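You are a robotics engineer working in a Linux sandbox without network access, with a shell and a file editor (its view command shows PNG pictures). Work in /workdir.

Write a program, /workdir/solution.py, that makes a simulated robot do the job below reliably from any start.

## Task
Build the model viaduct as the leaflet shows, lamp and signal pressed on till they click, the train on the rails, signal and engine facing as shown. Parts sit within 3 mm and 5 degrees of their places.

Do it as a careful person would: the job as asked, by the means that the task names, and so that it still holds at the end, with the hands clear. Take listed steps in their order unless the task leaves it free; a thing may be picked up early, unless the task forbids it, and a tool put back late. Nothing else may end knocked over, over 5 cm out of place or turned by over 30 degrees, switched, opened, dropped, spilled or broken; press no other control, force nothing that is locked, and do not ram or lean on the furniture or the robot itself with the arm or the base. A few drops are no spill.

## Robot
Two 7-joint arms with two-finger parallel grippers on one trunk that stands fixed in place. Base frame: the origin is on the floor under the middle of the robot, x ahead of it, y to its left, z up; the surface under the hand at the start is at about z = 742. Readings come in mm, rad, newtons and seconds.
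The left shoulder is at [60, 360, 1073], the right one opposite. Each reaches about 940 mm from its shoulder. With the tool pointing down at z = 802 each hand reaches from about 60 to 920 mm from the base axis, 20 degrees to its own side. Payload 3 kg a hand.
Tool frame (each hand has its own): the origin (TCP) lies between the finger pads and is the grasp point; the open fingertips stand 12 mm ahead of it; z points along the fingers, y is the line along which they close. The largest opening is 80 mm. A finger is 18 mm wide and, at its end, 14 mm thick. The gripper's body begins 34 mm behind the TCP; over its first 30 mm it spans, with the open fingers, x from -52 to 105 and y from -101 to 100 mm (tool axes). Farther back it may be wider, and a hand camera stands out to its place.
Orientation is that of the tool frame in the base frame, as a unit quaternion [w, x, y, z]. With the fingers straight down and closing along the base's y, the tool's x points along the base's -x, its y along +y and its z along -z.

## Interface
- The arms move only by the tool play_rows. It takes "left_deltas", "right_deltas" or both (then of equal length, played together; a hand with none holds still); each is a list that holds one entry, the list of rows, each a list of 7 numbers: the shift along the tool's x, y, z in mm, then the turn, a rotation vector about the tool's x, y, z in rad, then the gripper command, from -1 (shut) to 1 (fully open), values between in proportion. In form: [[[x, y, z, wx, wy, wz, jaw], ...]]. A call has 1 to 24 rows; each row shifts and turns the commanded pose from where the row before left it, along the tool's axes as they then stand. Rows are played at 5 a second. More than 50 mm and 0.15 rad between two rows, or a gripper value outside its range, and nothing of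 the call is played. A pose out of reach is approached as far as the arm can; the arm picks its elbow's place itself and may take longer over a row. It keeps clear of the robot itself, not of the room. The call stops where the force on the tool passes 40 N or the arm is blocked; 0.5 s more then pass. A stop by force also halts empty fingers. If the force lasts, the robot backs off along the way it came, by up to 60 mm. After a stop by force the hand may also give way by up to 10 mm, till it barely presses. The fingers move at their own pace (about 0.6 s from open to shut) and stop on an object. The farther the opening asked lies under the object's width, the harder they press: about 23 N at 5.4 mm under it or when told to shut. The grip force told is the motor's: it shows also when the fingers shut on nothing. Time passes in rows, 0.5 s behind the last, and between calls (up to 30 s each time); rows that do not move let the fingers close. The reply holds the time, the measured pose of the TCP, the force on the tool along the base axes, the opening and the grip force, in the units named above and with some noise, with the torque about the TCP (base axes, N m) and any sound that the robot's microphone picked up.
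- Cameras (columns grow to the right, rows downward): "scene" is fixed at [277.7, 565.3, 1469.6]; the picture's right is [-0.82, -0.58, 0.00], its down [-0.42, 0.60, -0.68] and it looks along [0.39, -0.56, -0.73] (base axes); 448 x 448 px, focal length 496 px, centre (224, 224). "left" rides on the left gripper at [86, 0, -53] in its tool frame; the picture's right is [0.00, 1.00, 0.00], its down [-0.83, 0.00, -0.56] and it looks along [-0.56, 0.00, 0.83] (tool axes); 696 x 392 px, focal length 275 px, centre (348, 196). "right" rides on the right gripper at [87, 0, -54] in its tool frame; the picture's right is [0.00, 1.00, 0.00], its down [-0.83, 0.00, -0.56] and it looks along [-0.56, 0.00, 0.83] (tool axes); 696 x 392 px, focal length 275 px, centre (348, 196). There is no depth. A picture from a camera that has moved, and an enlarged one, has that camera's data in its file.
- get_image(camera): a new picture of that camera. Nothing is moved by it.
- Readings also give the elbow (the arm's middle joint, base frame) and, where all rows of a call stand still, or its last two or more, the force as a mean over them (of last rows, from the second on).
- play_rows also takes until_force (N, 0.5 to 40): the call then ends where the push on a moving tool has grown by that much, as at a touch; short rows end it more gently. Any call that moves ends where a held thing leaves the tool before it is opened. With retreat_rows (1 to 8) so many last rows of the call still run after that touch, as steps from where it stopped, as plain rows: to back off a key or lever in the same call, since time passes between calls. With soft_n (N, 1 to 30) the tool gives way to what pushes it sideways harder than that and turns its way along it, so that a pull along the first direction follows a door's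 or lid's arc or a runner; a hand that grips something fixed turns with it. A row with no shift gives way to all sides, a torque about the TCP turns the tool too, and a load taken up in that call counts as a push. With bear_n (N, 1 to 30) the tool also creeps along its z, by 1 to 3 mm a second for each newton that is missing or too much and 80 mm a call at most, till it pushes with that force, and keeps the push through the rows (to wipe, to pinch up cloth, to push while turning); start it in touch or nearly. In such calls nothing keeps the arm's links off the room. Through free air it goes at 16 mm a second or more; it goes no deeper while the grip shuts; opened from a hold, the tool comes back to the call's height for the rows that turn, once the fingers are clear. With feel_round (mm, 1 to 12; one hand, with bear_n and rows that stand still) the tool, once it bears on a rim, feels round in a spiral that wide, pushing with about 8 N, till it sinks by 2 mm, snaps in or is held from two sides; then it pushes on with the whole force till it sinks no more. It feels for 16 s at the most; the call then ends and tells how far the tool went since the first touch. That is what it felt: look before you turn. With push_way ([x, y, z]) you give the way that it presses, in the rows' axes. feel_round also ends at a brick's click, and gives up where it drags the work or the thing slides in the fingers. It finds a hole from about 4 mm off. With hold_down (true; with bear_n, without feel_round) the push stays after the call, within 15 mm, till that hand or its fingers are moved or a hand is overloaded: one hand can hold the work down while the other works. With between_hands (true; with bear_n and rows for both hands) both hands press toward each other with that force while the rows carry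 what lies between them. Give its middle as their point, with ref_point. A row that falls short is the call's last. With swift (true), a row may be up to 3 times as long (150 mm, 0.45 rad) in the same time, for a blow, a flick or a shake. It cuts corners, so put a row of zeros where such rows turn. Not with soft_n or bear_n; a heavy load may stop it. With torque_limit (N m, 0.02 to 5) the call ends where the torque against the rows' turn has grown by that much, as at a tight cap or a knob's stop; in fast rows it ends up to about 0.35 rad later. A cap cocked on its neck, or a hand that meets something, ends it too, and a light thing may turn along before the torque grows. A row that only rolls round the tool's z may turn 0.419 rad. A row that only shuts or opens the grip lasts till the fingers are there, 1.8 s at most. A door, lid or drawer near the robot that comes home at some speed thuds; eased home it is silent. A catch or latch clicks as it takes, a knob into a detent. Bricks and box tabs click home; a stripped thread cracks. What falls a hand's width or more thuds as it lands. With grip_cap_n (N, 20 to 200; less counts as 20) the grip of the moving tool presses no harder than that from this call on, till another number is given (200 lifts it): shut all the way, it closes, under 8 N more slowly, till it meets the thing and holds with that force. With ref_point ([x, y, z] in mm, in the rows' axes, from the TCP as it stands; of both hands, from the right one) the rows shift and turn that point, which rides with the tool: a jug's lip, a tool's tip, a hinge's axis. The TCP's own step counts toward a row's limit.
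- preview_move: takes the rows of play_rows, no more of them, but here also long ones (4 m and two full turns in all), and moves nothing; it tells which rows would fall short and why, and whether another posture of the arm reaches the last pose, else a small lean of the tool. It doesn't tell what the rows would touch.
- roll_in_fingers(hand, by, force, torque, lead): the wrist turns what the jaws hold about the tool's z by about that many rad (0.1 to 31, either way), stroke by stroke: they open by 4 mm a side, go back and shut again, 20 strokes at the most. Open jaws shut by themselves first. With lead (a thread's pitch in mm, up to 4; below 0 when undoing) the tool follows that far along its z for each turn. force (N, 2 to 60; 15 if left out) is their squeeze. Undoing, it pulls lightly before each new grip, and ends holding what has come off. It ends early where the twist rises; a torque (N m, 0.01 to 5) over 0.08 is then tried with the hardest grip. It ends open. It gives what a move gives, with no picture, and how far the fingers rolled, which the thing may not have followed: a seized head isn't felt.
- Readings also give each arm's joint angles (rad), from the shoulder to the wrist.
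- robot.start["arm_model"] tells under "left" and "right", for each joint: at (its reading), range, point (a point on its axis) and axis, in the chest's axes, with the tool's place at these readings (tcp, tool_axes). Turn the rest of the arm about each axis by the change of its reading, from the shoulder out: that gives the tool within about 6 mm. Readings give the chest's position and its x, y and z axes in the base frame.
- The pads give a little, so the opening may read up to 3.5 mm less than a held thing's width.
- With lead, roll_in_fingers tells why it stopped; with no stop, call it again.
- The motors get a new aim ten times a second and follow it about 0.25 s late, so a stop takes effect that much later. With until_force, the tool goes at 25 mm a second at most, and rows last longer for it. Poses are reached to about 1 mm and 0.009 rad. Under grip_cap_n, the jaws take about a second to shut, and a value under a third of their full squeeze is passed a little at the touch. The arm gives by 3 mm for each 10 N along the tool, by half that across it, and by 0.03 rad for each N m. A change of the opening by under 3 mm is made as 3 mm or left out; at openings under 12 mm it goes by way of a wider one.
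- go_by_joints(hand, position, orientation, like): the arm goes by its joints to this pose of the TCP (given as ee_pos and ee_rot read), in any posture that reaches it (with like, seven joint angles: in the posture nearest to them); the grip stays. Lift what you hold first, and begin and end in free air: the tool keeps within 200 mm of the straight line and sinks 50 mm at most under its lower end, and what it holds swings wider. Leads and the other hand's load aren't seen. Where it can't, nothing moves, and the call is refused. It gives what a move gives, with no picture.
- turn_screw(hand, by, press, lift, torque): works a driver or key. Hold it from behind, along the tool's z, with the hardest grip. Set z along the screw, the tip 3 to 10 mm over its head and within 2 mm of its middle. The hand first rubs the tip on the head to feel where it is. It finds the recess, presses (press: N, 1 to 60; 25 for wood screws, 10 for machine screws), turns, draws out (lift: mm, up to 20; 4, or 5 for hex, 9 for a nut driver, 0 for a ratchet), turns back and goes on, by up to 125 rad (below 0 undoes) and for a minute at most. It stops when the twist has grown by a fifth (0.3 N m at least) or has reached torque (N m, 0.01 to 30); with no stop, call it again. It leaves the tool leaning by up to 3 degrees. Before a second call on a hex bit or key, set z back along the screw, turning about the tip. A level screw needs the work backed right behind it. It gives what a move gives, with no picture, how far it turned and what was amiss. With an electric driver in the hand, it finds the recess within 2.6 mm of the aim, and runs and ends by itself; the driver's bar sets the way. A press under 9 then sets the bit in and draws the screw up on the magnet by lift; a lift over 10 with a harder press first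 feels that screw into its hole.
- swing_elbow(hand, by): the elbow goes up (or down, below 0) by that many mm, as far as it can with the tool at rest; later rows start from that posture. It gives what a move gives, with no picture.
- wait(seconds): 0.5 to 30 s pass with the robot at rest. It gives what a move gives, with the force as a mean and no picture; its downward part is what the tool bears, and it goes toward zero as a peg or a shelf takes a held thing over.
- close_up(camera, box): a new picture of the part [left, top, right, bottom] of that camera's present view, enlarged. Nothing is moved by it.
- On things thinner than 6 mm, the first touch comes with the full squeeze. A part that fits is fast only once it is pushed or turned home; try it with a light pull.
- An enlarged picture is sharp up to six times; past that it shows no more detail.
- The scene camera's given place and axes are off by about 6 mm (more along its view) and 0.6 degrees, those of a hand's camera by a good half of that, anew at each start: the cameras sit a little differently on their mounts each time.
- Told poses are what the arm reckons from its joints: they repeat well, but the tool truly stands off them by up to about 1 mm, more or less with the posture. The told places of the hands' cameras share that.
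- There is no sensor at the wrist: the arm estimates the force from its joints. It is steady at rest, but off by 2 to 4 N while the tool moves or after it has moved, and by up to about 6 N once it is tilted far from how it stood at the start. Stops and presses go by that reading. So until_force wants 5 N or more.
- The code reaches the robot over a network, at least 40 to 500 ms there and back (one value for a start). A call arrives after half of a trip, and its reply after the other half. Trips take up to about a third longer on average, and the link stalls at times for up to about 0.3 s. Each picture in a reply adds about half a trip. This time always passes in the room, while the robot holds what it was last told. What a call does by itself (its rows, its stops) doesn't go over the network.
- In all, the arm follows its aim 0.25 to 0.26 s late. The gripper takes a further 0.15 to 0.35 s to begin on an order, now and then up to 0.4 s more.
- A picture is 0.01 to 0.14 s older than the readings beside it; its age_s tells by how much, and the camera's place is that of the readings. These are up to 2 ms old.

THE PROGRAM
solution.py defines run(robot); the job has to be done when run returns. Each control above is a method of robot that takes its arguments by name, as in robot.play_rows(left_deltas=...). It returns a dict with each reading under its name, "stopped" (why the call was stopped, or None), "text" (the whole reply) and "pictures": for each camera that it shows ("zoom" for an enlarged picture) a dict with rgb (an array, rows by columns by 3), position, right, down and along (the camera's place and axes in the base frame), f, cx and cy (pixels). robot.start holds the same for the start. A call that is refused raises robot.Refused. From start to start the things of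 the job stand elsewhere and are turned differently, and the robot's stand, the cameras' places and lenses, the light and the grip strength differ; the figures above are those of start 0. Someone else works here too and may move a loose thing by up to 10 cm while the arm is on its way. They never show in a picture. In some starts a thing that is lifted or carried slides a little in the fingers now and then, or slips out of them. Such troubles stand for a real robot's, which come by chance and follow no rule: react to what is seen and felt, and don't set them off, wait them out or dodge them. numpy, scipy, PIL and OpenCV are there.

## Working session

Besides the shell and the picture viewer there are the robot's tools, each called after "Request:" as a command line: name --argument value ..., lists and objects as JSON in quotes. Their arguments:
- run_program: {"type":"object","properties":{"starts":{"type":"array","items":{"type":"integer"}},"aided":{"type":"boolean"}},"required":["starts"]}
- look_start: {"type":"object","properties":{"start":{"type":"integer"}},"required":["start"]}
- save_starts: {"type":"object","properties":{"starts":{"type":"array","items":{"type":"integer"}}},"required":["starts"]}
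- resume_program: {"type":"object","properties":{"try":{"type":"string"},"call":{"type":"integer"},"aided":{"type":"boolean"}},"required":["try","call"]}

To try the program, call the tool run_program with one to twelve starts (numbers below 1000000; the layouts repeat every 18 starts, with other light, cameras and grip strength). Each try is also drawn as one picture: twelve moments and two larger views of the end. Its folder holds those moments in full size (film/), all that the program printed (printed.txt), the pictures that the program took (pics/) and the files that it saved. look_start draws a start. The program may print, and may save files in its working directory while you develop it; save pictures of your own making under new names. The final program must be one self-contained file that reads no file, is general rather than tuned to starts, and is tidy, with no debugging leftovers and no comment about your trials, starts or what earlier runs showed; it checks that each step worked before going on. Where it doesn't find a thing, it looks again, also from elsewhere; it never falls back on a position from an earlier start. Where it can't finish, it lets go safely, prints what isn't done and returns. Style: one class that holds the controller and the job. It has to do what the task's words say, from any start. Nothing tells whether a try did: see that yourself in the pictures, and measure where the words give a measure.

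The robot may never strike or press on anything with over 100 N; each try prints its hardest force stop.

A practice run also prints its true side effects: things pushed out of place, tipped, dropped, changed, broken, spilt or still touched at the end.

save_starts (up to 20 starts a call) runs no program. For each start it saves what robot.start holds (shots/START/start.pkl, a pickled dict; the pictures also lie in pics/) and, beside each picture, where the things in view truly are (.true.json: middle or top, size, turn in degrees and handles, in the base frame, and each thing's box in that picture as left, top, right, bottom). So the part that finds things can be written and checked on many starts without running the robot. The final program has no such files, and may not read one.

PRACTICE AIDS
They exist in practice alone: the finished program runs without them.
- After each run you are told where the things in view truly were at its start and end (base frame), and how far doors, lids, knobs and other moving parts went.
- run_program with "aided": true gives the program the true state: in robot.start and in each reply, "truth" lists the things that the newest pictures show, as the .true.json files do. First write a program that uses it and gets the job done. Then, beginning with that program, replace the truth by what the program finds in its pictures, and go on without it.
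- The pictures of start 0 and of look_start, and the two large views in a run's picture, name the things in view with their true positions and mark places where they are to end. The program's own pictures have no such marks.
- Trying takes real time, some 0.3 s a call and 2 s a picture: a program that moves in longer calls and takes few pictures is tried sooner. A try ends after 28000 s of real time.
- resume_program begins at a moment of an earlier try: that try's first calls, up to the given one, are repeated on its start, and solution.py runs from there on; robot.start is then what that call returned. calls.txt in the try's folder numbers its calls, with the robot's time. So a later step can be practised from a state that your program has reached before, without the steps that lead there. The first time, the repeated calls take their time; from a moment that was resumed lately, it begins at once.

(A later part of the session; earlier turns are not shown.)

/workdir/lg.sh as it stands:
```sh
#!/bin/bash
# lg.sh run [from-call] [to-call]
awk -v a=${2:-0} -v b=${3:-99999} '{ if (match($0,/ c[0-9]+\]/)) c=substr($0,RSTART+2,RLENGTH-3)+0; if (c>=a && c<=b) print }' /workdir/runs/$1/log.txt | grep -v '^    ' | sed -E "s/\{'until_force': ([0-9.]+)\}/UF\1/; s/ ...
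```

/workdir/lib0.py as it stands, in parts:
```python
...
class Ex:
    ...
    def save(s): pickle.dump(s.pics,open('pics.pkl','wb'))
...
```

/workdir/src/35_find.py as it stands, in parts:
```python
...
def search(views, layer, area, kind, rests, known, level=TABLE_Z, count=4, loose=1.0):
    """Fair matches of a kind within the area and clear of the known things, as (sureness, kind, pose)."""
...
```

View /workdir/v/sig0.png

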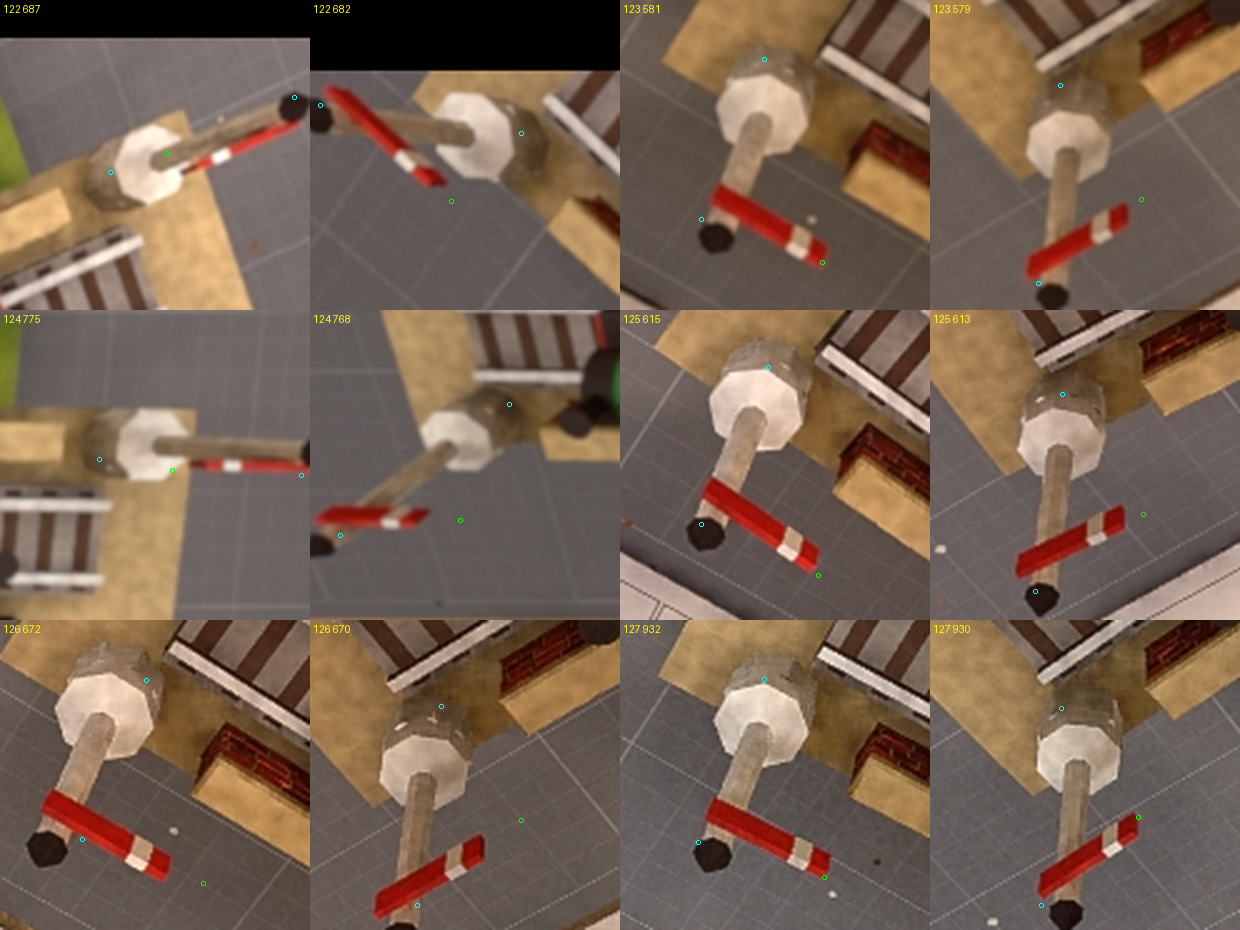

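View /workdir/v/sig1.png

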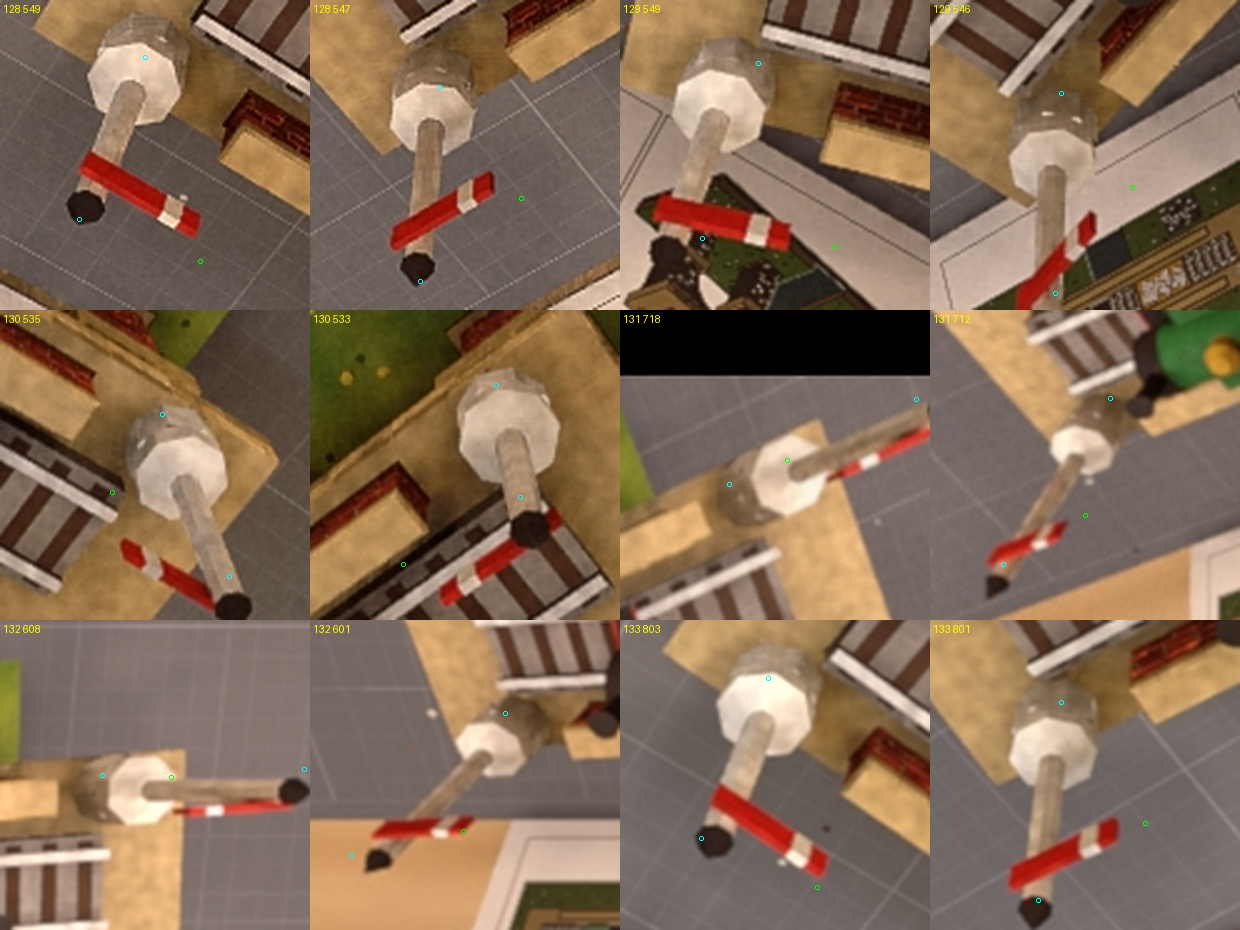

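```bash
cd /workdir && cat > sighead.py <<'E'
import json,glob,numpy as np,cv2
from PIL import Image
B={122:(718,-115,-91),123:(693,-65,-90),124:(628,-70,-91.7),125:(661.5,-132,-94),126:(643.5,-15,-90),127:(620.5,-82,-86.3),128:(743,-65,-90),129:(672,-27,-72.7),130:(641,75,93),131:(643,-15,-90),132:(707,-86.5,-86),133:(736,39,-94)}
for s,(x,y,a) in B.items():
    d=glob.glob(f'runs/05[78]_start{s}')[0]
    c,sn=np.cos(np.radians(a)),np.sin(np.radians(a)); R=np.array([[c,-sn,0],[sn,c,0],[0,0,1]])
    files=sorted(glob.glob(d+'/pics/*.json'),key=lambda f:int(f.split('/')[-1].split('_')[0]))[-4:]
    out=[]
    for f in files:
        j=json.load(open(f)); im=np.array(Image.open(f[:-5]+'.png').convert('RGB')).astype(float)
        red=(im[...,0]>2.6*im[...,1])&(im[...,0]>2.6*im[...,2])&(im[...,0]>105)
        red=cv2.morphologyEx(red.astype(np.uint8),cv2.MORPH_OPEN,np.ones((2,2),np.uint8))>0
        v,u=np.nonzero(red)
        ray=np.array(j['along'])+((u-j['cx'])/j['f'])[:,None]*j['right']+((v-j['cy'])/j['f'])[:,None]*j['down']
        P=(np.array(j['position'])+ray*((902-j['position'][2])/ray[:,2])[:,None]-[x,y,750])@R
        P=P[(abs(P[:,0]-96)<16)&(abs(P[:,1]-19)<7)][:,:2]
        if len(P)<60: continue
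        for _ in range(2):
            m=P.mean(0); e=np.linalg.svd(P-m,full_matrices=False)[2]; P=P[abs((P-m)@e[1])<2.2]
        out.append('%+.1f(n%d)'%((np.degrees(np.arctan2(e[0,1],e[0,0]))+90)%180-90,len(P)))
    print(s,*out)
E
python sighead.py; head -5 runs/057_start127/calls.txt; for d in runs/057_* runs/058_*; do echo "$d $(awk '{print $4}' $d/calls.txt | sort | uniq -c | tr -s ' \n' ' ') other: $(awk 'NF>4' $d/calls.txt | wc -l)"; done; grep -n "click" solution.py
```

```text
122 +1.6(n100) +0.2(n275) +0.3(n68)
123 +1.0(n285) -0.9(n356)
124 +2.4(n189)
125 +0.1(n324) -1.0(n408)
126 +0.9(n362) -0.1(n485)
127 +1.1(n314) -0.1(n415)
128 +1.8(n324) -0.1(n416)
129 +2.2(n251) +0.9(n457)
130 -0.6(n202) -2.5(n202)
131 +1.9(n110) +0.9(n307) +1.2(n75)
132 +3.1(n156) +1.8(n64)
133 +1.2(n304) -0.7(n365)
1 2.7 s play_rows
2 4.6 s play_rows
3 4.8 s get_image
4 10.9 s play_rows
5 11.1 s close_up
runs/057_start122  136 close_up 27 get_image 11 go_by_joints 462 play_rows  other: 0
runs/057_start123  111 close_up 15 get_image 5 go_by_joints 394 play_rows 2 preview_move  other: 0
runs/057_start124  131 close_up 23 get_image 8 go_by_joints 562 play_rows  other: 0
runs/057_start125  120 close_up 24 get_image 5 go_by_joints 416 play_rows  other: 0
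runs/057_start126  117 close_up 25 get_image 8 go_by_joints 467 play_rows  other: 0
runs/057_start127  229 close_up 18 get_image 14 go_by_joints 606 play_rows 2 preview_move  other: 0
runs/058_start128  102 close_up 22 get_image 2 go_by_joints 376 play_rows 1 preview_move  other: 0
runs/058_start129  102 close_up 18 get_image 3 go_by_joints 376 play_rows 1 preview_move  other: 0
runs/058_start130  101 close_up 19 get_image 3 go_by_joints 363 play_rows  other: 0
runs/058_start131  144 close_up 21 get_image 9 go_by_joints 488 play_rows  other: 0
runs/058_start132  122 close_up 19 get_image 5 go_by_joints 410 play_rows 1 preview_move  other: 0
runs/058_start133  167 close_up 18 get_image 11 go_by_joints 551 play_rows  other: 0
1591:        self.clicked = self.inspected = False
1685:            self.clicked |= 'snap' in self.reading['text']
2435:            self.clicked = False
2530:        self.clicked = False
2574:        """Presses harder and harder, leaning a little inward, till there is a click or the tool sinks by 'most' mm."""
2578:            if self.clicked or sunk > most or np.linalg.norm(self.reading[hand + '_force']) > 33:
2584:        return self.clicked
2601:                raise RuntimeError(f'the {part.kind.name} has clicked on askew')
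```

```bash
cd /workdir && sed -n 2572,2616p solution.py; grep -n "def look_around" -A16 solution.py; grep -n "def views_from" -A22 solution.py; grep -n "def look_for_lost" -A22 solution.py; grep -n "views_from(\|look_around(" solution.py; grep -n "raise RuntimeError" solution.py | cut -c1-150
```

```text
    def press_down(self, hand, inward, most=np.inf):
        """Presses harder and harder, leaning a little inward, till there is a click or the tool sinks by 'most' mm."""
        touch, start, lean = self.tool(hand)[:3, 3], self.aim[hand], np.zeros(3)
        for depth in range(4, 30, 3):
            sunk = touch[2] - self.tool(hand)[2, 3]
            if self.clicked or sunk > most or np.linalg.norm(self.reading[hand + '_force']) > 33:
                break
            lean += 0.7 * (touch + 0.4 * inward - self.tool(hand)[:3, 3]) * (1, 1, 0) + 0.4 * inward
            lean /= max(1, np.linalg.norm(lean) / (0.4 * depth))
            self.feel_toward(hand, shifted(start, lean - depth * Z), 25, 1.2)
        self.play(hand, line(self.aim[hand], at_height(start, self.tool(hand)[2, 3] - 0.5), 4))
        return self.clicked

    def check_built_in(self, view, slot, part, goal):
        if self.seated([view], part, slot, goal) < VERY_SURE:
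            self.lose(part)
            raise RuntimeError(f'the {slot.kind.name} does not sit right')
        self.enter(part, slot)

    # ------------------------------------------------------------ the job

    def advance(self, slot):
        """Moves a part into the slot, or a stage nearer to it."""
        goal = self.base.frame @ slot.place
        for part in self.loose(slot.kind):
            if sits_at(part.kind, part.frame, goal) and part.pressed == (part.kind.name in POSTS):
                return self.enter(part, slot)
            if part.pressed and np.linalg.norm(part.frame[:3, 3] - goal[:3, 3]) < 6:
                raise RuntimeError(f'the {part.kind.name} has clicked on askew')
        self.inspected = False
        plan = self.next_move(slot)
        if plan.grasp is None:
            return self.slide(plan)
        plan = self.take(plan)
        plan.part.early_moves += plan.early
        self.rise(plan.hand, 25)
        if plan.meeting is not None:
            self.hand_over(plan)
            self.set_down(other_hand(plan.hand), plan.end)
        elif plan.twin is None:
            self.set_down(plan.hand, plan.end)
        else:
            self.build_in(plan.hand, slot, plan.twin)

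1983:    def look_around(self, spot, swing):
1984-        """Reviews the surroundings of a spot and searches them for lost parts."""
1985-        point = np.r_[spot[:2], TABLE_Z]
1986-        spots = [(point, heading + swing, slant, 360) for heading, slant in ((0, 22), (90, 12), (180, 10), (0, 45))]
1987-        views = self.views_from('left' if point[1] > 0 else 'right', spots, 1.5, 3)
1988-        self.search_in(views, area_about(point, 190), swing)
1989-
1990-    def search_in(self, views, area, swing=0):
1991-        """Reviews what the pictures show, and searches them for lost parts: on the table and on the model."""
1992-        self.review(views)
1993-        layer = cache(partial(plan_layer, views, area))
1994-        self.find_lost(views, layer, area, usual=True)
1995-        tops = {slot.place[2, 3] + slot.kind.high[2] for slot in self.built() if slot.kind.name in ('arch', 'track')}
1996-        for height in (0, self.base.kind.high[2], *sorted(tops)):
1997-            self.find_lost(views, layer, area, level=TABLE_Z + height)
1998-        self.follow_hints(swing)
1999-
1840:    def views_from(self, hand, spots, zoom, most=6):
1841-        """Pictures from the first of the spots (point, heading, slant, distance) that the hand can get to."""
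1842-        self.park(other_hand(hand))
1843-        views = []
1844-        for point, heading, slant, distance in spots:
1845-            targets = (looking_at(point, heading + swing, slant, distance, self.mount[hand])
1846-                       for swing in (0, 30, -30, 60, -60))
1847-            target = next((target for target in targets if self.way_to(hand, target, 15)), None)
1848-            if target is not None:
1849-                self.travel(hand, target)
1850-                views.append(self.look(hand, zoom=zoom))
1851-            if len(views) == most:
1852-                break
1853-        return views
1854-
1855-    def find_bench(self):
1856-        """Finds the mat and, roughly, the base."""
1857-        for hand, x, y in (('left', 680, 0), ('right', 720, 0), ('left', 620, 120), ('right', 620, -120)):
1858-            views = self.views_from(hand, [((x, y, TABLE_Z), 0, 18, 440)], 1)
1859-            layer = cache(partial(plan_layer, views, BENCH))
1860-            found = search(views, layer, BENCH, self.base.kind, self.base.kind.rests[:1], [], count=2)
1861-            sureness, _, frame = max(found, key=lambda item: item[0], default=(0, None, None))
1862-            if sureness > 0.2:
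2031:    def look_for_lost(self, swing):
2032-        """Looks for each lost part where it was last seen, and if need be all over the bench."""
2033-        for part in self.lost():
2034-            if part.frame is None and part.last_seen is not None and self.on_model(part.last_seen):
2035-                self.look_closely(part, part.last_seen, swing)
2036-            if part.frame is None and part.last_seen is not None:
2037-                self.look_around(part.last_seen, swing)
2038-        if self.lost():
2039-            self.search_in(self.sweep('left', swing) + self.sweep('right', swing), BENCH, swing)
2040-        for part in self.lost():
2041-            part.vain_searches += 1
2042-        if self.lost():
2043-            raise RuntimeError(f'the {self.lost()[0].kind.name} is nowhere to be seen')
2044-
2045-    def measure_loose(self, hand, part):
2046-        """Takes a close look at a part that lies about; tells by how many mm it was elsewhere than thought."""
2047-        kind, others = part.kind, self.things([part])
2048-        view = self.look(hand, apply(part.frame, kind.corners))
2049-        frame, sureness = settle_lengthwise([view], kind, part.frame, others, loose=3)
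2050-        fooled = self.times_fooled(kind, part.frame)
2051-        if sureness < (SURE if fooled % 2 else VERY_SURE + 0.2):
2052-            frame, sureness = better_match(view, kind, frame, sureness, others)
2053-        frame = right_way_up([view], kind, frame, others)
1840:    def views_from(self, hand, spots, zoom, most=6):
1858:            views = self.views_from(hand, [((x, y, TABLE_Z), 0, 18, 440)], 1)
1875:        return self.views_from(hand, spots, 1.7)
1882:            slanted, above = self.views_from(hand, spots, 1.6), self.sweep(hand, swing)
1983:    def look_around(self, spot, swing):
1987:        views = self.views_from('left' if point[1] > 0 else 'right', spots, 1.5, 3)
2018:        views = self.views_from('left' if spot[1] > 0 else 'right', spots, 1.4, 4)
2037:                self.look_around(part.last_seen, swing)
2103:        views = self.views_from('left' if before[1, 3] > 0 else 'right', spots, 1.3, 2)
2622:            self.review(self.views_from(hand, [(point, heading, 25, 210) for heading in (-35, 35)], 1.9))
2660:            self.look_around(self.base.frame[:3, 3], swing)
2662:            self.look_around(spot, swing)
1703:            raise RuntimeError(f'the {load.part.kind.name} slipped out of the fingers')
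1710:            raise RuntimeError('the hand met something')
1739:        raise RuntimeError('the fingers do not follow')
1784:            raise RuntimeError(stopped)
1806:        raise RuntimeError('the arm cannot be straightened')
1867:        raise RuntimeError('the base is nowhere to be seen')
1892:        raise RuntimeError('the base cannot be measured')
2043:            raise RuntimeError(f'the {self.lost()[0].kind.name} is nowhere to be seen')
2056:            raise RuntimeError(f'the {kind.name} is not where it was')
2082:            raise RuntimeError(f'the {kind.name} has shifted in the fingers')
2115:            raise RuntimeError('the model is not where it was')
2317:            raise RuntimeError(f'the {slot.kind.name} is in the way and cannot be lifted off')
2344:                raise RuntimeError(f'the {part.kind.name} is in the way')
2358:        raise RuntimeError(f'there is no way to take the {slot.kind.name} to its place')
2374:                raise RuntimeError(f'the {part.kind.name} cannot be taken where it now lies')
2376:            raise RuntimeError(f'the {part.kind.name} does not keep still')
2382:            raise RuntimeError(f'the fingers met something on their way to the {part.kind.name}')
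2406:            raise RuntimeError(f'the fingers missed the {part.kind.name}')
2438:        raise RuntimeError(f'the {kind.name} clings to a finger')
2455:            raise RuntimeError(f'the {load.part.kind.name} has swung round in the fingers')
2498:        raise RuntimeError(f'the {slot.kind.name} will not line up')
2571:        raise RuntimeError(f'the {slot.kind.name} does not go in')
2589:            raise RuntimeError(f'the {slot.kind.name} does not sit right')
2601:                raise RuntimeError(f'the {part.kind.name} has clicked on askew')
2687:        raise RuntimeError('the work gets no further')
```

```bash
cd /workdir && cat > mish.py <<'E'
import json,glob,sys,re,numpy as np
for d in sorted(sum((glob.glob(f'runs/{b}_*') for b in sys.argv[1:]),[])):
    fs=sorted(glob.glob(d+'/pics/*.json'),key=lambda f:int(f.split('/')[-1].split('_')[0]))
    J=[(int(f.split('/')[-1].split('_')[0]),f.split('_')[-1][:-5],json.load(open(f))) for f in fs]
    f0={j['f'] for n,k,j in J if k in('left','right')}
    hit=[i for i,(n,k,j) in enumerate(J) if k=='zoom' and any(abs(j['f']/g-1.5)<0.006 for g in f0) and j['position'][2]>960]
    groups=[]
    for i in hit:
        if groups and i-groups[-1][-1]<=1: groups[-1].append(i)
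        else: groups.append([i])
    print(d,[(J[g[0]][0],len(g)) for g in groups if len(g)>1])
    t=open(d+'/printed.txt').read()
    for l in t.splitlines():
        if re.search('mishap|slipped|not where|shifted in',l,re.I): print('     ',l[:130])
E
python mish.py 056 057 058
```

```text
runs/056_start115 [(564, 3)]
runs/056_start116 [(166, 3), (315, 3), (408, 3)]
runs/056_start117 [(87, 3), (409, 3), (538, 3)]
runs/056_start118 [(138, 3), (245, 3), (436, 3), (476, 3), (682, 3)]
runs/056_start119 [(93, 3), (189, 3)]
runs/056_start120 [(145, 3)]
runs/056_start121 [(239, 3), (560, 3)]
runs/057_start122 [(359, 3)]
runs/057_start123 []
runs/057_start124 [(693, 3)]
runs/057_start125 [(116, 3), (223, 3), (371, 3), (551, 3)]
runs/057_start126 [(221, 3), (379, 3)]
runs/057_start127 [(187, 3), (364, 3), (559, 3), (723, 3), (814, 3)]
runs/058_start128 []
runs/058_start129 []
runs/058_start130 []
runs/058_start131 [(312, 3), (348, 6), (421, 3)]
runs/058_start132 [(530, 3)]
runs/058_start133 [(110, 3), (468, 3), (632, 3), (688, 3), (731, 3)]
```

```bash
cd /workdir && for d in runs/056_*; do echo $d; grep -ih "setback\|slip\|RuntimeError\|!!" $d/printed.txt $d/log* 2>/dev/null | cut -c1-140 | head -8; done; cat chk.sh
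cat > mishsheet.py <<'E'
import glob,sys
from PIL import Image,ImageDraw
EV=[(122,359),(124,693),(125,116),(125,223),(125,371),(125,551),(126,221),(126,379),(127,187),(127,364),(127,559),(127,723),(127,814),(131,312),(131,348),(131,421),(132,530),(133,110),(133,468),(133,632),(133,688),(133,731)]
w,h=348,196
for k in range(0,len(EV),8):
    ev=EV[k:k+8]; S=Image.new('RGB',(w*5,h*len(ev)))
    for r,(s,n) in enumerate(ev):
        d=glob.glob(f'runs/05[78]_start{s}')[0]
        fs=sorted(glob.glob(d+'/pics/*.png'),key=lambda f:int(f.split('/')[-1].split('_')[0]))
        i=[int(f.split('/')[-1].split('_')[0]) for f in fs].index(n)
        for c,f in enumerate(fs[i-3:i+2]):
            t=Image.open(f).convert('RGB').resize((w,h),Image.LANCZOS); ImageDraw.Draw(t).text((3,3),f'{s} {f.split("/")[-1][:-4]}',fill='yellow'); S.paste(t,(c*w,r*h))
    S.save(f'v/mish{k//8}.png')
E
python mishsheet.py
```

```text
runs/056_start115
[1307s c513] MISHAP the engine slipped out of the fingers
runs/056_start116
[522s c131] MISHAP the pier slipped out of the fingers
[909s c269] MISHAP the arch slipped out of the fingers
[1141s c357] MISHAP the track slipped out of the fingers
runs/056_start117
[268s c65] MISHAP the deck slipped out of the fingers
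[961s c362] MISHAP the parapet slipped out of the fingers
[1283s c485] MISHAP the signal slipped out of the fingers
runs/056_start118
[375s c109] MISHAP the pier slipped out of the fingers
[650s c205] MISHAP the hut slipped out of the fingers
[1246s c380] MISHAP the deck slipped out of the fingers
[1350s c423] MISHAP the track slipped out of the fingers
[1750s c618] MISHAP the wagon slipped out of the fingers
runs/056_start119
[244s c70] MISHAP the abutment slipped out of the fingers
[498s c155] MISHAP the pier slipped out of the fingers
runs/056_start120
runs/056_start121
#!/bin/bash
for r in runs/$1_*; do b=$(basename $r); echo -n "$b: "; W=200 ./lg.sh $b | awk '/PLAN/{k=$3} /landed/{if (k!=o) printf "| %s ", substr(k,1,3); o=k; printf "%.1f ", $3} /pressed/{printf "(%s) ", $3}'; echo; W=150 ./lg.sh $b | grep -E 'MISHAP|leant|Error|passed|closely'; done
```

View /workdir/v/mish0.png

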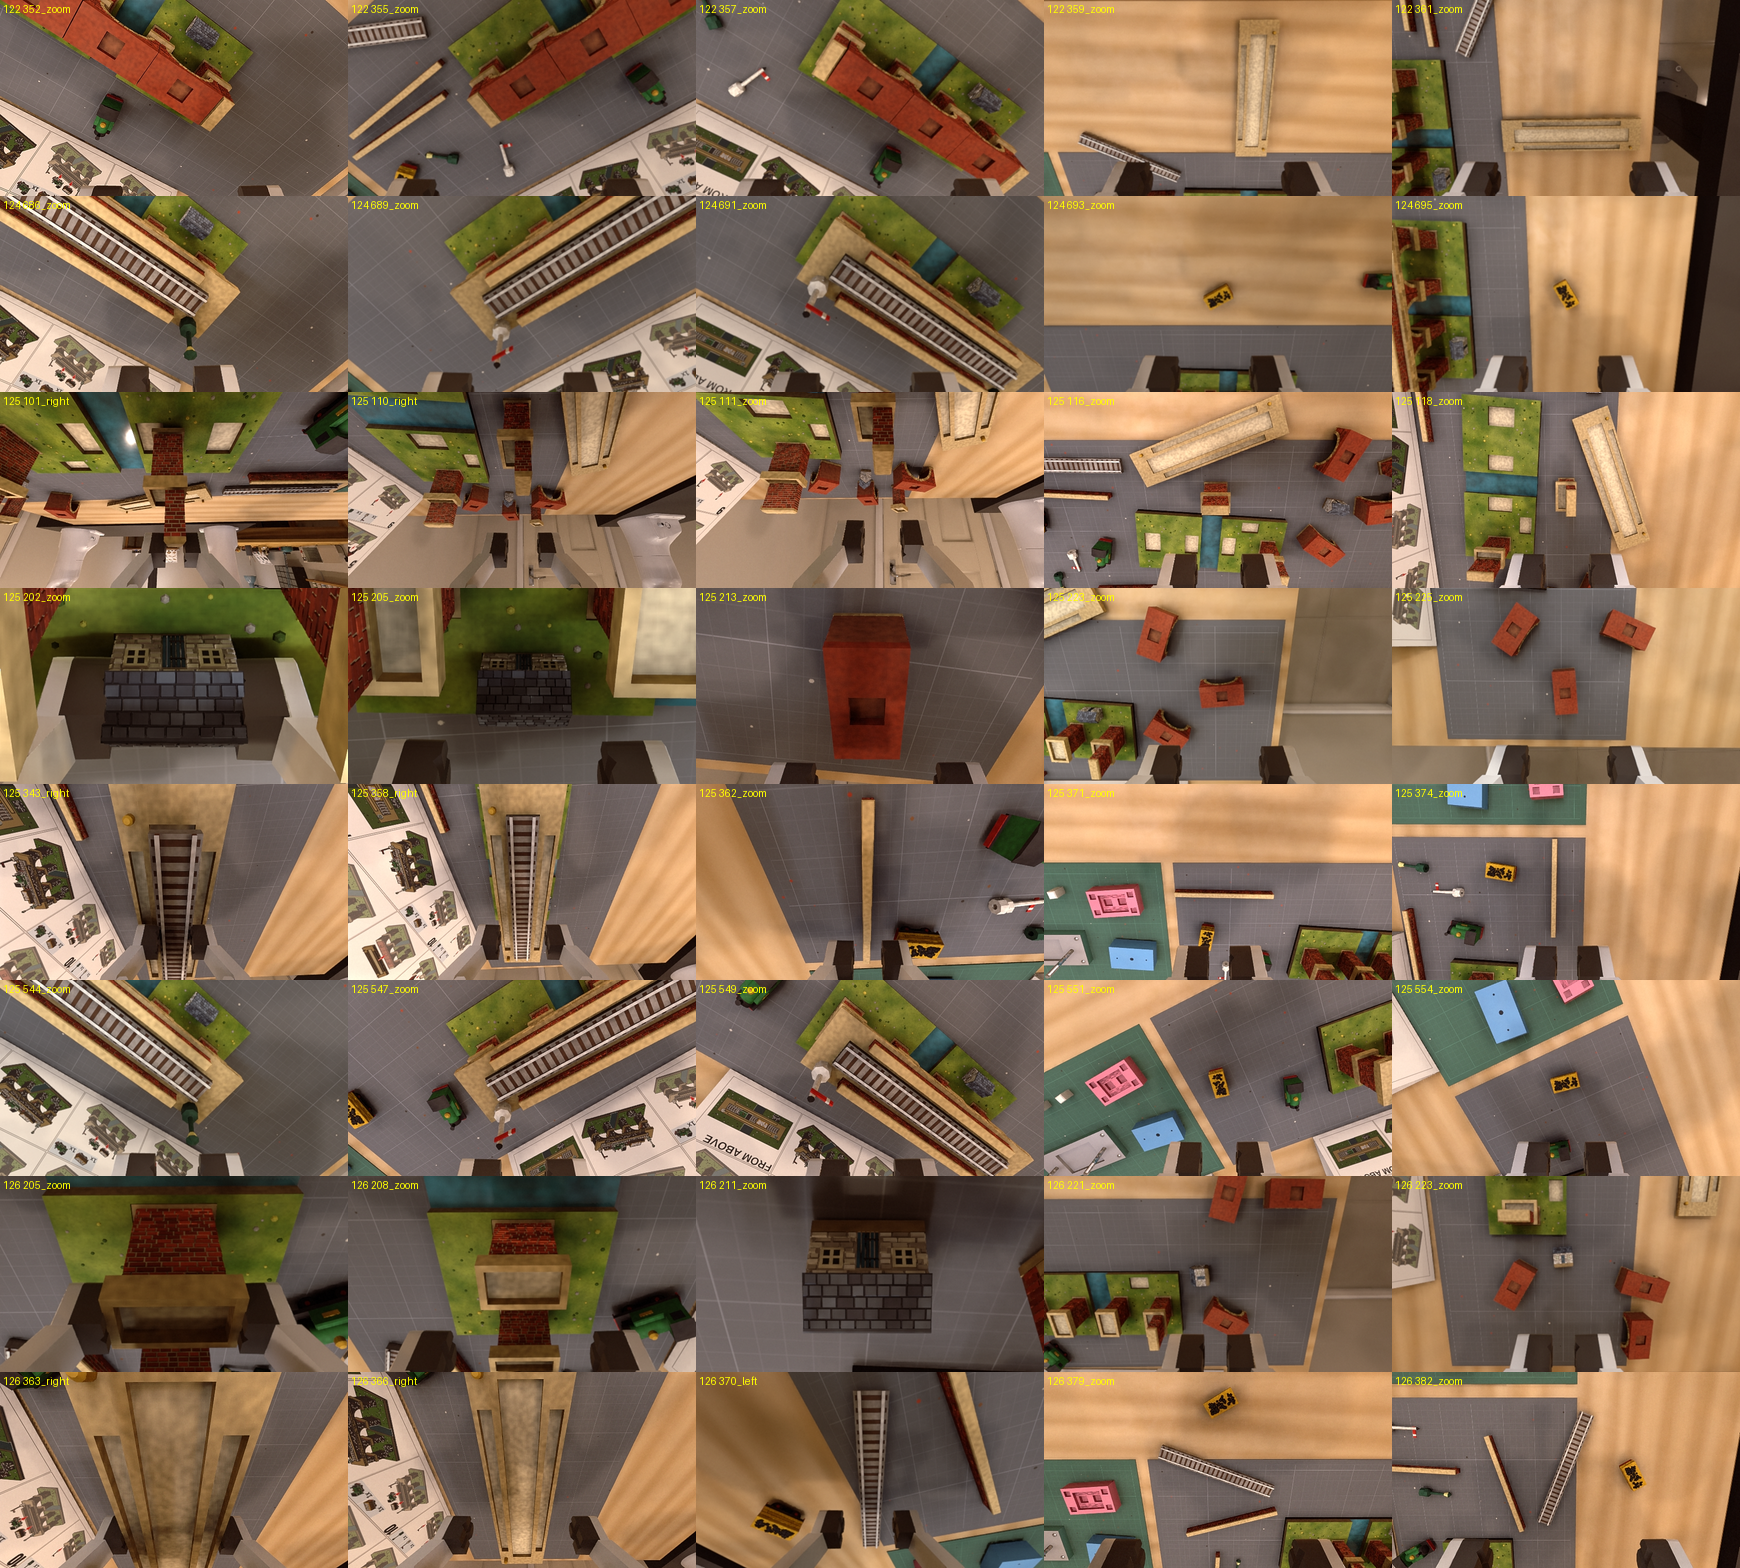

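View /workdir/v/mish1.png

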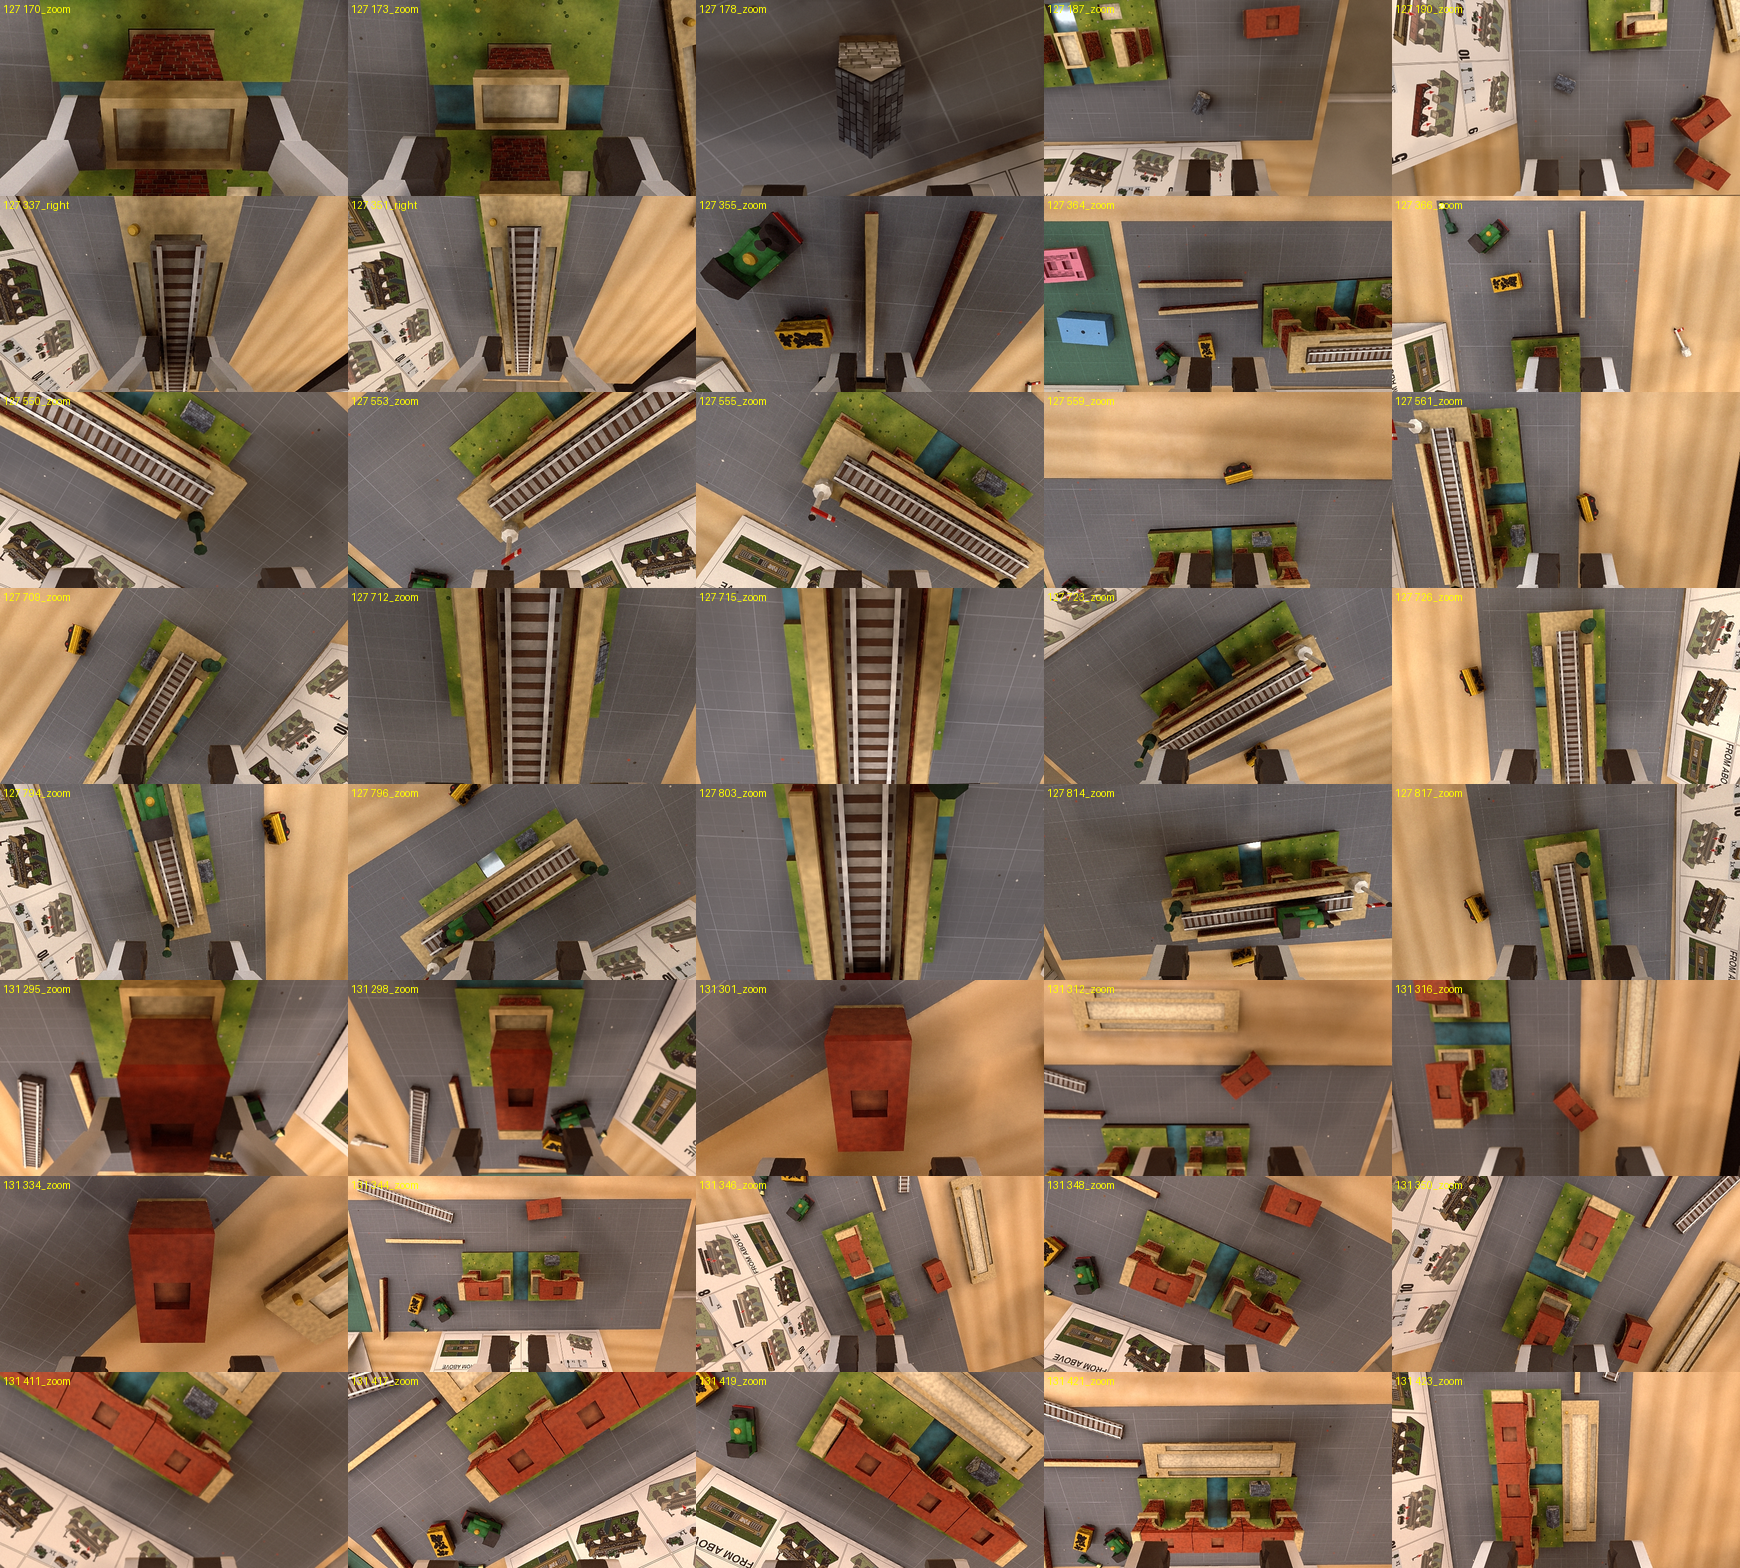

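View /workdir/v/mish2.png

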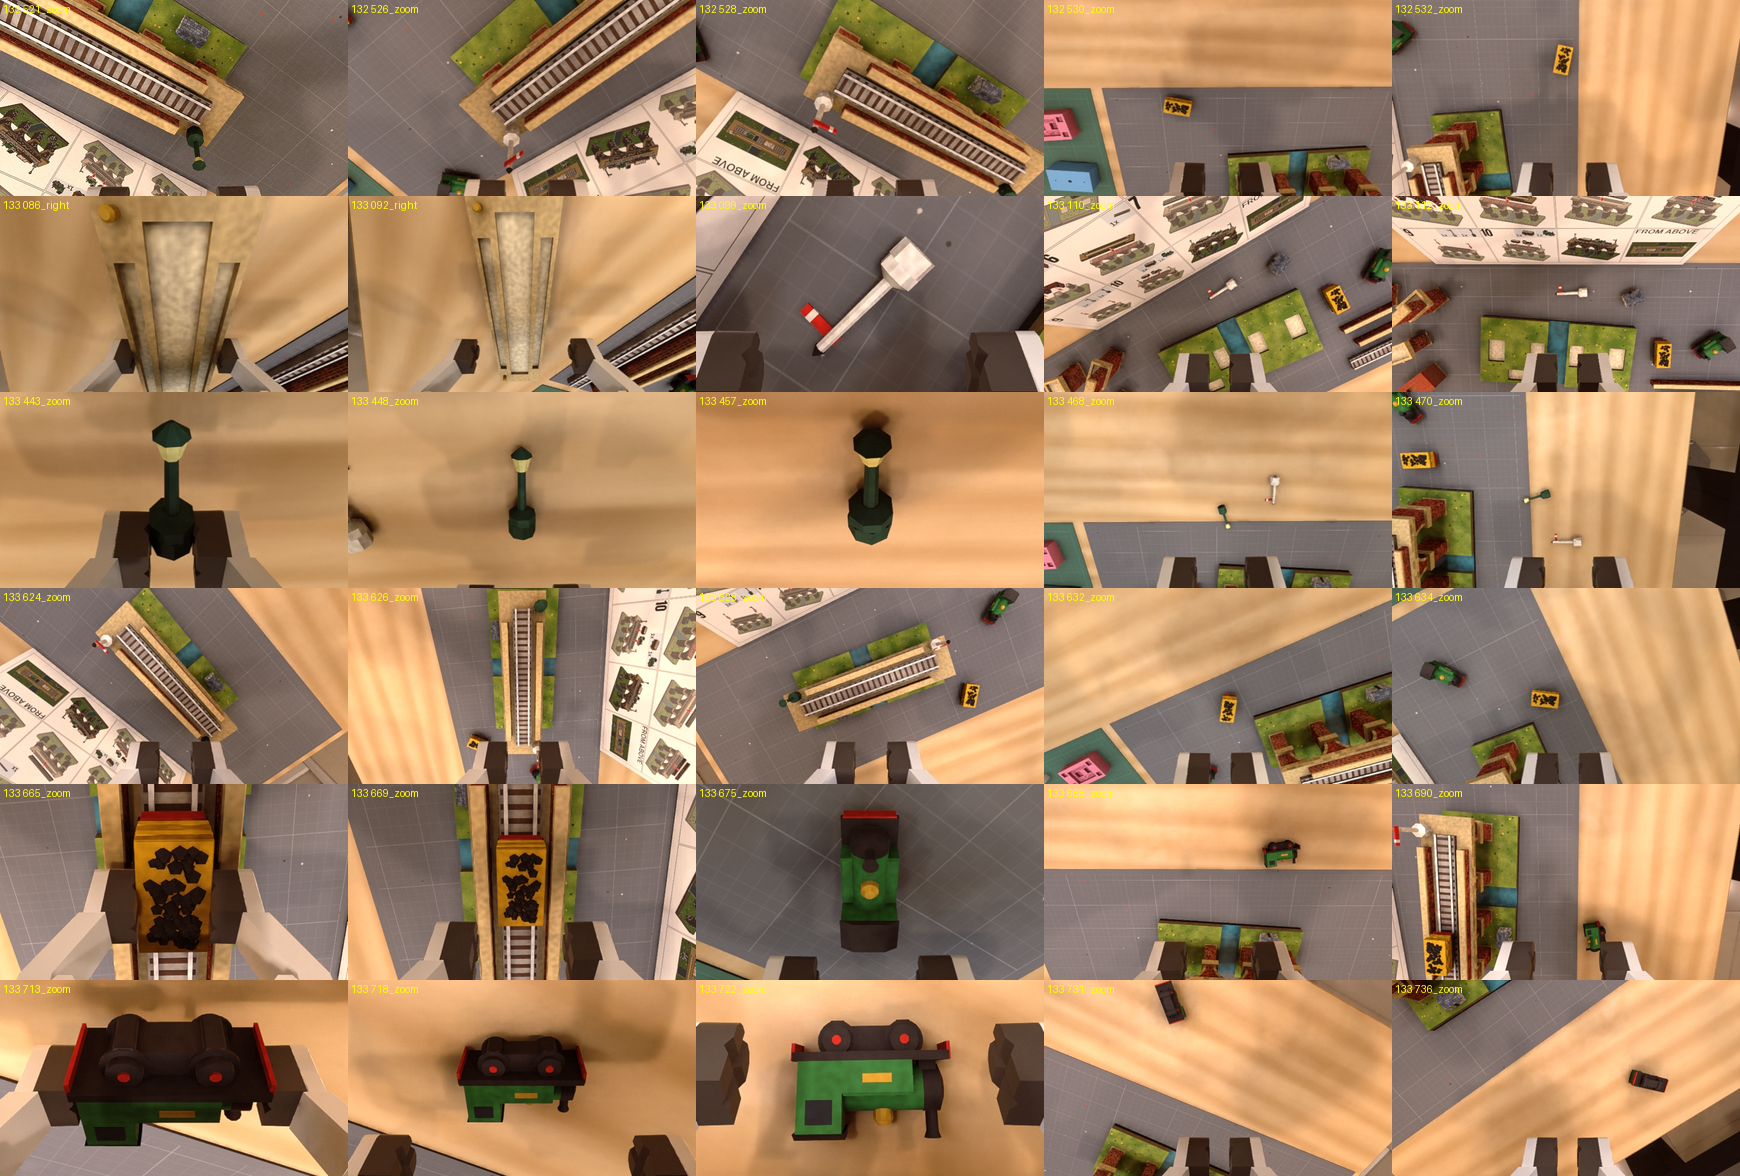

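```bash
cd /workdir && cat > seq.py <<'E'
import glob,sys
from PIL import Image,ImageDraw
d,a,b=sys.argv[1],int(sys.argv[2]),int(sys.argv[3])
num=lambda f:int(f.split('/')[-1].split('_')[0])
fs=[f for f in sorted(glob.glob(f'runs/{d}/pics/*.png'),key=num) if a<=num(f)<=b]
w,h,c=232,131,8
S=Image.new('RGB',(w*c,h*((len(fs)+c-1)//c)))
for i,f in enumerate(fs):
    t=Image.open(f).convert('RGB').resize((w,h),Image.LANCZOS); ImageDraw.Draw(t).text((3,3),f.split("/")[-1][:-4],fill='yellow'); S.paste(t,(i%c*w,i//c*h))
S.save('v/seq.png'); print(len(fs))
E
python seq.py 057_start127 364 835; sed -n 1935,2060p solution.py
```

```text
133

    def times_fooled(self, kind, frame):
        """How often a part of this kind was expected at this place and wasn't there."""
        middle = apply(frame, kind.centre)
        return sum(other is kind and np.linalg.norm(middle - spot) < 0.6 * kind.radius for other, spot in self.phantoms)

    def seated(self, views, part, slot, goal):
        """How surely (0 to 1) the pictures show a part in a slot: at the goal, or where they show the slot."""
        frame, sureness = settle(views, part.kind, goal, self.things([part]), 3, loose=3)
        return sureness * (sureness > 0.2 and (sits_at(part.kind, frame, goal)
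                                               or sits_at(part.kind, frame, self.measure_model(views, slot))))

    def review(self, views):
        """Checks the model and all parts against the pictures, as far as they show them."""
        near = best_views(views, self.base.frame[:3, 3], 4)
        if colour_match(near, self.base.kind, self.base.frame, self.things([self.base]))[1] > 0.25:
            frame, self.model_support = self.fit_model(near, self.base.frame)
            if self.model_support < POOR_SUPPORT:
                self.find_model()
            else:
                self.move_model(frame)
        for part in reversed(self.parts):
            near = [] if part.frame is None else best_views(views, apply(part.frame, part.kind.centre))
            if not near or colour_match(near, part.kind, part.frame, self.things([part]))[1] < 0.55:
                continue
            if not (part.slot and self.bears_others(part.slot)):
                self.review_part(near, part)
            elif settle(near, part.kind, part.frame, self.things([part]), 3, loose=3)[1] < 0.4 * SURE:
                self.lose(part)

    def review_part(self, views, part):
        enough = SURE + 0.05 if part.kind.name in TRAIN else SURE - 0.08
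        for slot in self.slots:
            if slot.kind is part.kind and (slot.part is None or slot.part is part):
                goal = nearest_twin(part.kind, self.base.frame @ slot.place, part.frame)
                if farthest_apart(part.kind, part.frame, goal) < 9 and self.seated(views, part, slot, goal) > enough:
                    part.frame = self.base.frame @ slot.place
                    return
        self.unseat(part)
        part.frame, sureness = settle(views, part.kind, part.frame, self.things([part]))
        if sureness < SURE - 0.08 + 0.25 * (height_over_table(part.kind, part.frame) > 5):
            self.lose(part)

    def bears_others(self, slot):
        """Whether other built parts keep a part from being lifted out of the slot, or lowered into it."""
        above = [apply(other.place, other.kind.skin) for other in self.built() if other.place[2, 3] > slot.place[2, 3]]
        return any(gap_between(slot.kind, shifted(slot.place, 3 * Z), cloud, 0) < -1 for cloud in above)

    def look_around(self, spot, swing):
        """Reviews the surroundings of a spot and searches them for lost parts."""
        point = np.r_[spot[:2], TABLE_Z]
        spots = [(point, heading + swing, slant, 360) for heading, slant in ((0, 22), (90, 12), (180, 10), (0, 45))]
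        views = self.views_from('left' if point[1] > 0 else 'right', spots, 1.5, 3)
        self.search_in(views, area_about(point, 190), swing)

    def search_in(self, views, area, swing=0):
        """Reviews what the pictures show, and searches them for lost parts: on the table and on the model."""
        self.review(views)
        layer = cache(partial(plan_layer, views, area))
        self.find_lost(views, layer, area, usual=True)
        tops = {slot.place[2, 3] + slot.kind.high[2] for slot in self.built() if slot.kind.name in ('arch', 'track')}
        for height in (0, self.base.kind.high[2], *sorted(tops)):
            self.find_lost(views, layer, area, level=TABLE_Z + height)
        self.follow_hints(swing)

    def follow_hints(self, swing):
        """Takes a closer look at the one or two places where each lost part is most likely to be."""
        hints, self.hints = sorted(self.hints, key=lambda hint: -hint[0]), []
        for part in self.lost():
            tried = []
            for sureness, kind, frame in hints:
                spot = apply(frame, kind.centre)
                wanted = kind is part.kind and part.frame is None and sureness > (0.08, 0.12, 1)[len(tried)]
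                fresh = all(np.linalg.norm(spot[:2] - other[:2]) > 20 + kind.radius / 2 for other in tried)
                if wanted and fresh and not overlaps(kind, frame, self.things()):
                    tried.append(spot)
                    self.look_closely(part, spot, swing, frame)

    def look_closely(self, part, spot, swing, hint=None):
        """Looks for a lost part at a spot from close by: in its slot, or lying or leaning on whatever is there."""
        kind = part.kind
        angles = ((0, 25), (70, 20), (-70, 20), (180, 8), (-30, 48), (30, 55))
        spots = [(spot, heading + swing, slant, 170 + kind.radius) for heading, slant in angles]
        views = self.views_from('left' if spot[1] > 0 else 'right', spots, 1.4, 4)
        fits = [(0.0, None)]
        for slot in self.slots if views else ():
            goal = self.base.frame @ slot.place
            if slot.kind is kind and not slot.part and np.linalg.norm(apply(goal, kind.centre) - spot) < 25:
                fits.append((1.15 * self.seated(views, part, slot, goal), goal))
        if views and max(sureness for sureness, _ in fits) < VERY_SURE + 0.1:
            fits.append(search_closely(views, kind, spot, self.things(), hint))
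        sureness, part.frame = max(fits, key=lambda fit: fit[0])
        if sureness < SURE - 0.12:
            self.phantoms.append((kind, spot))
            part.frame = None

    def look_for_lost(self, swing):
        """Looks for each lost part where it was last seen, and if need be all over the bench."""
        for part in self.lost():
            if part.frame is None and part.last_seen is not None and self.on_model(part.last_seen):
                self.look_closely(part, part.last_seen, swing)
            if part.frame is None and part.last_seen is not None:
                self.look_around(part.last_seen, swing)
        if self.lost():
            self.search_in(self.sweep('left', swing) + self.sweep('right', swing), BENCH, swing)
        for part in self.lost():
            part.vain_searches += 1
        if self.lost():
            raise RuntimeError(f'the {self.lost()[0].kind.name} is nowhere to be seen')

    def measure_loose(self, hand, part):
        """Takes a close look at a part that lies about; tells by how many mm it was elsewhere than thought."""
        kind, others = part.kind, self.things([part])
        view = self.look(hand, apply(part.frame, kind.corners))
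        frame, sureness = settle_lengthwise([view], kind, part.frame, others, loose=3)
        fooled = self.times_fooled(kind, part.frame)
        if sureness < (SURE if fooled % 2 else VERY_SURE + 0.2):
            frame, sureness = better_match(view, kind, frame, sureness, others)
        frame = right_way_up([view], kind, frame, others)
        if sureness < SURE - 0.05 * min(2, fooled):
            self.doubt(part)
            raise RuntimeError(f'the {kind.name} is not where it was')
        moved = farthest_apart(kind, frame, part.frame)
        part.frame = frame
        return moved
```

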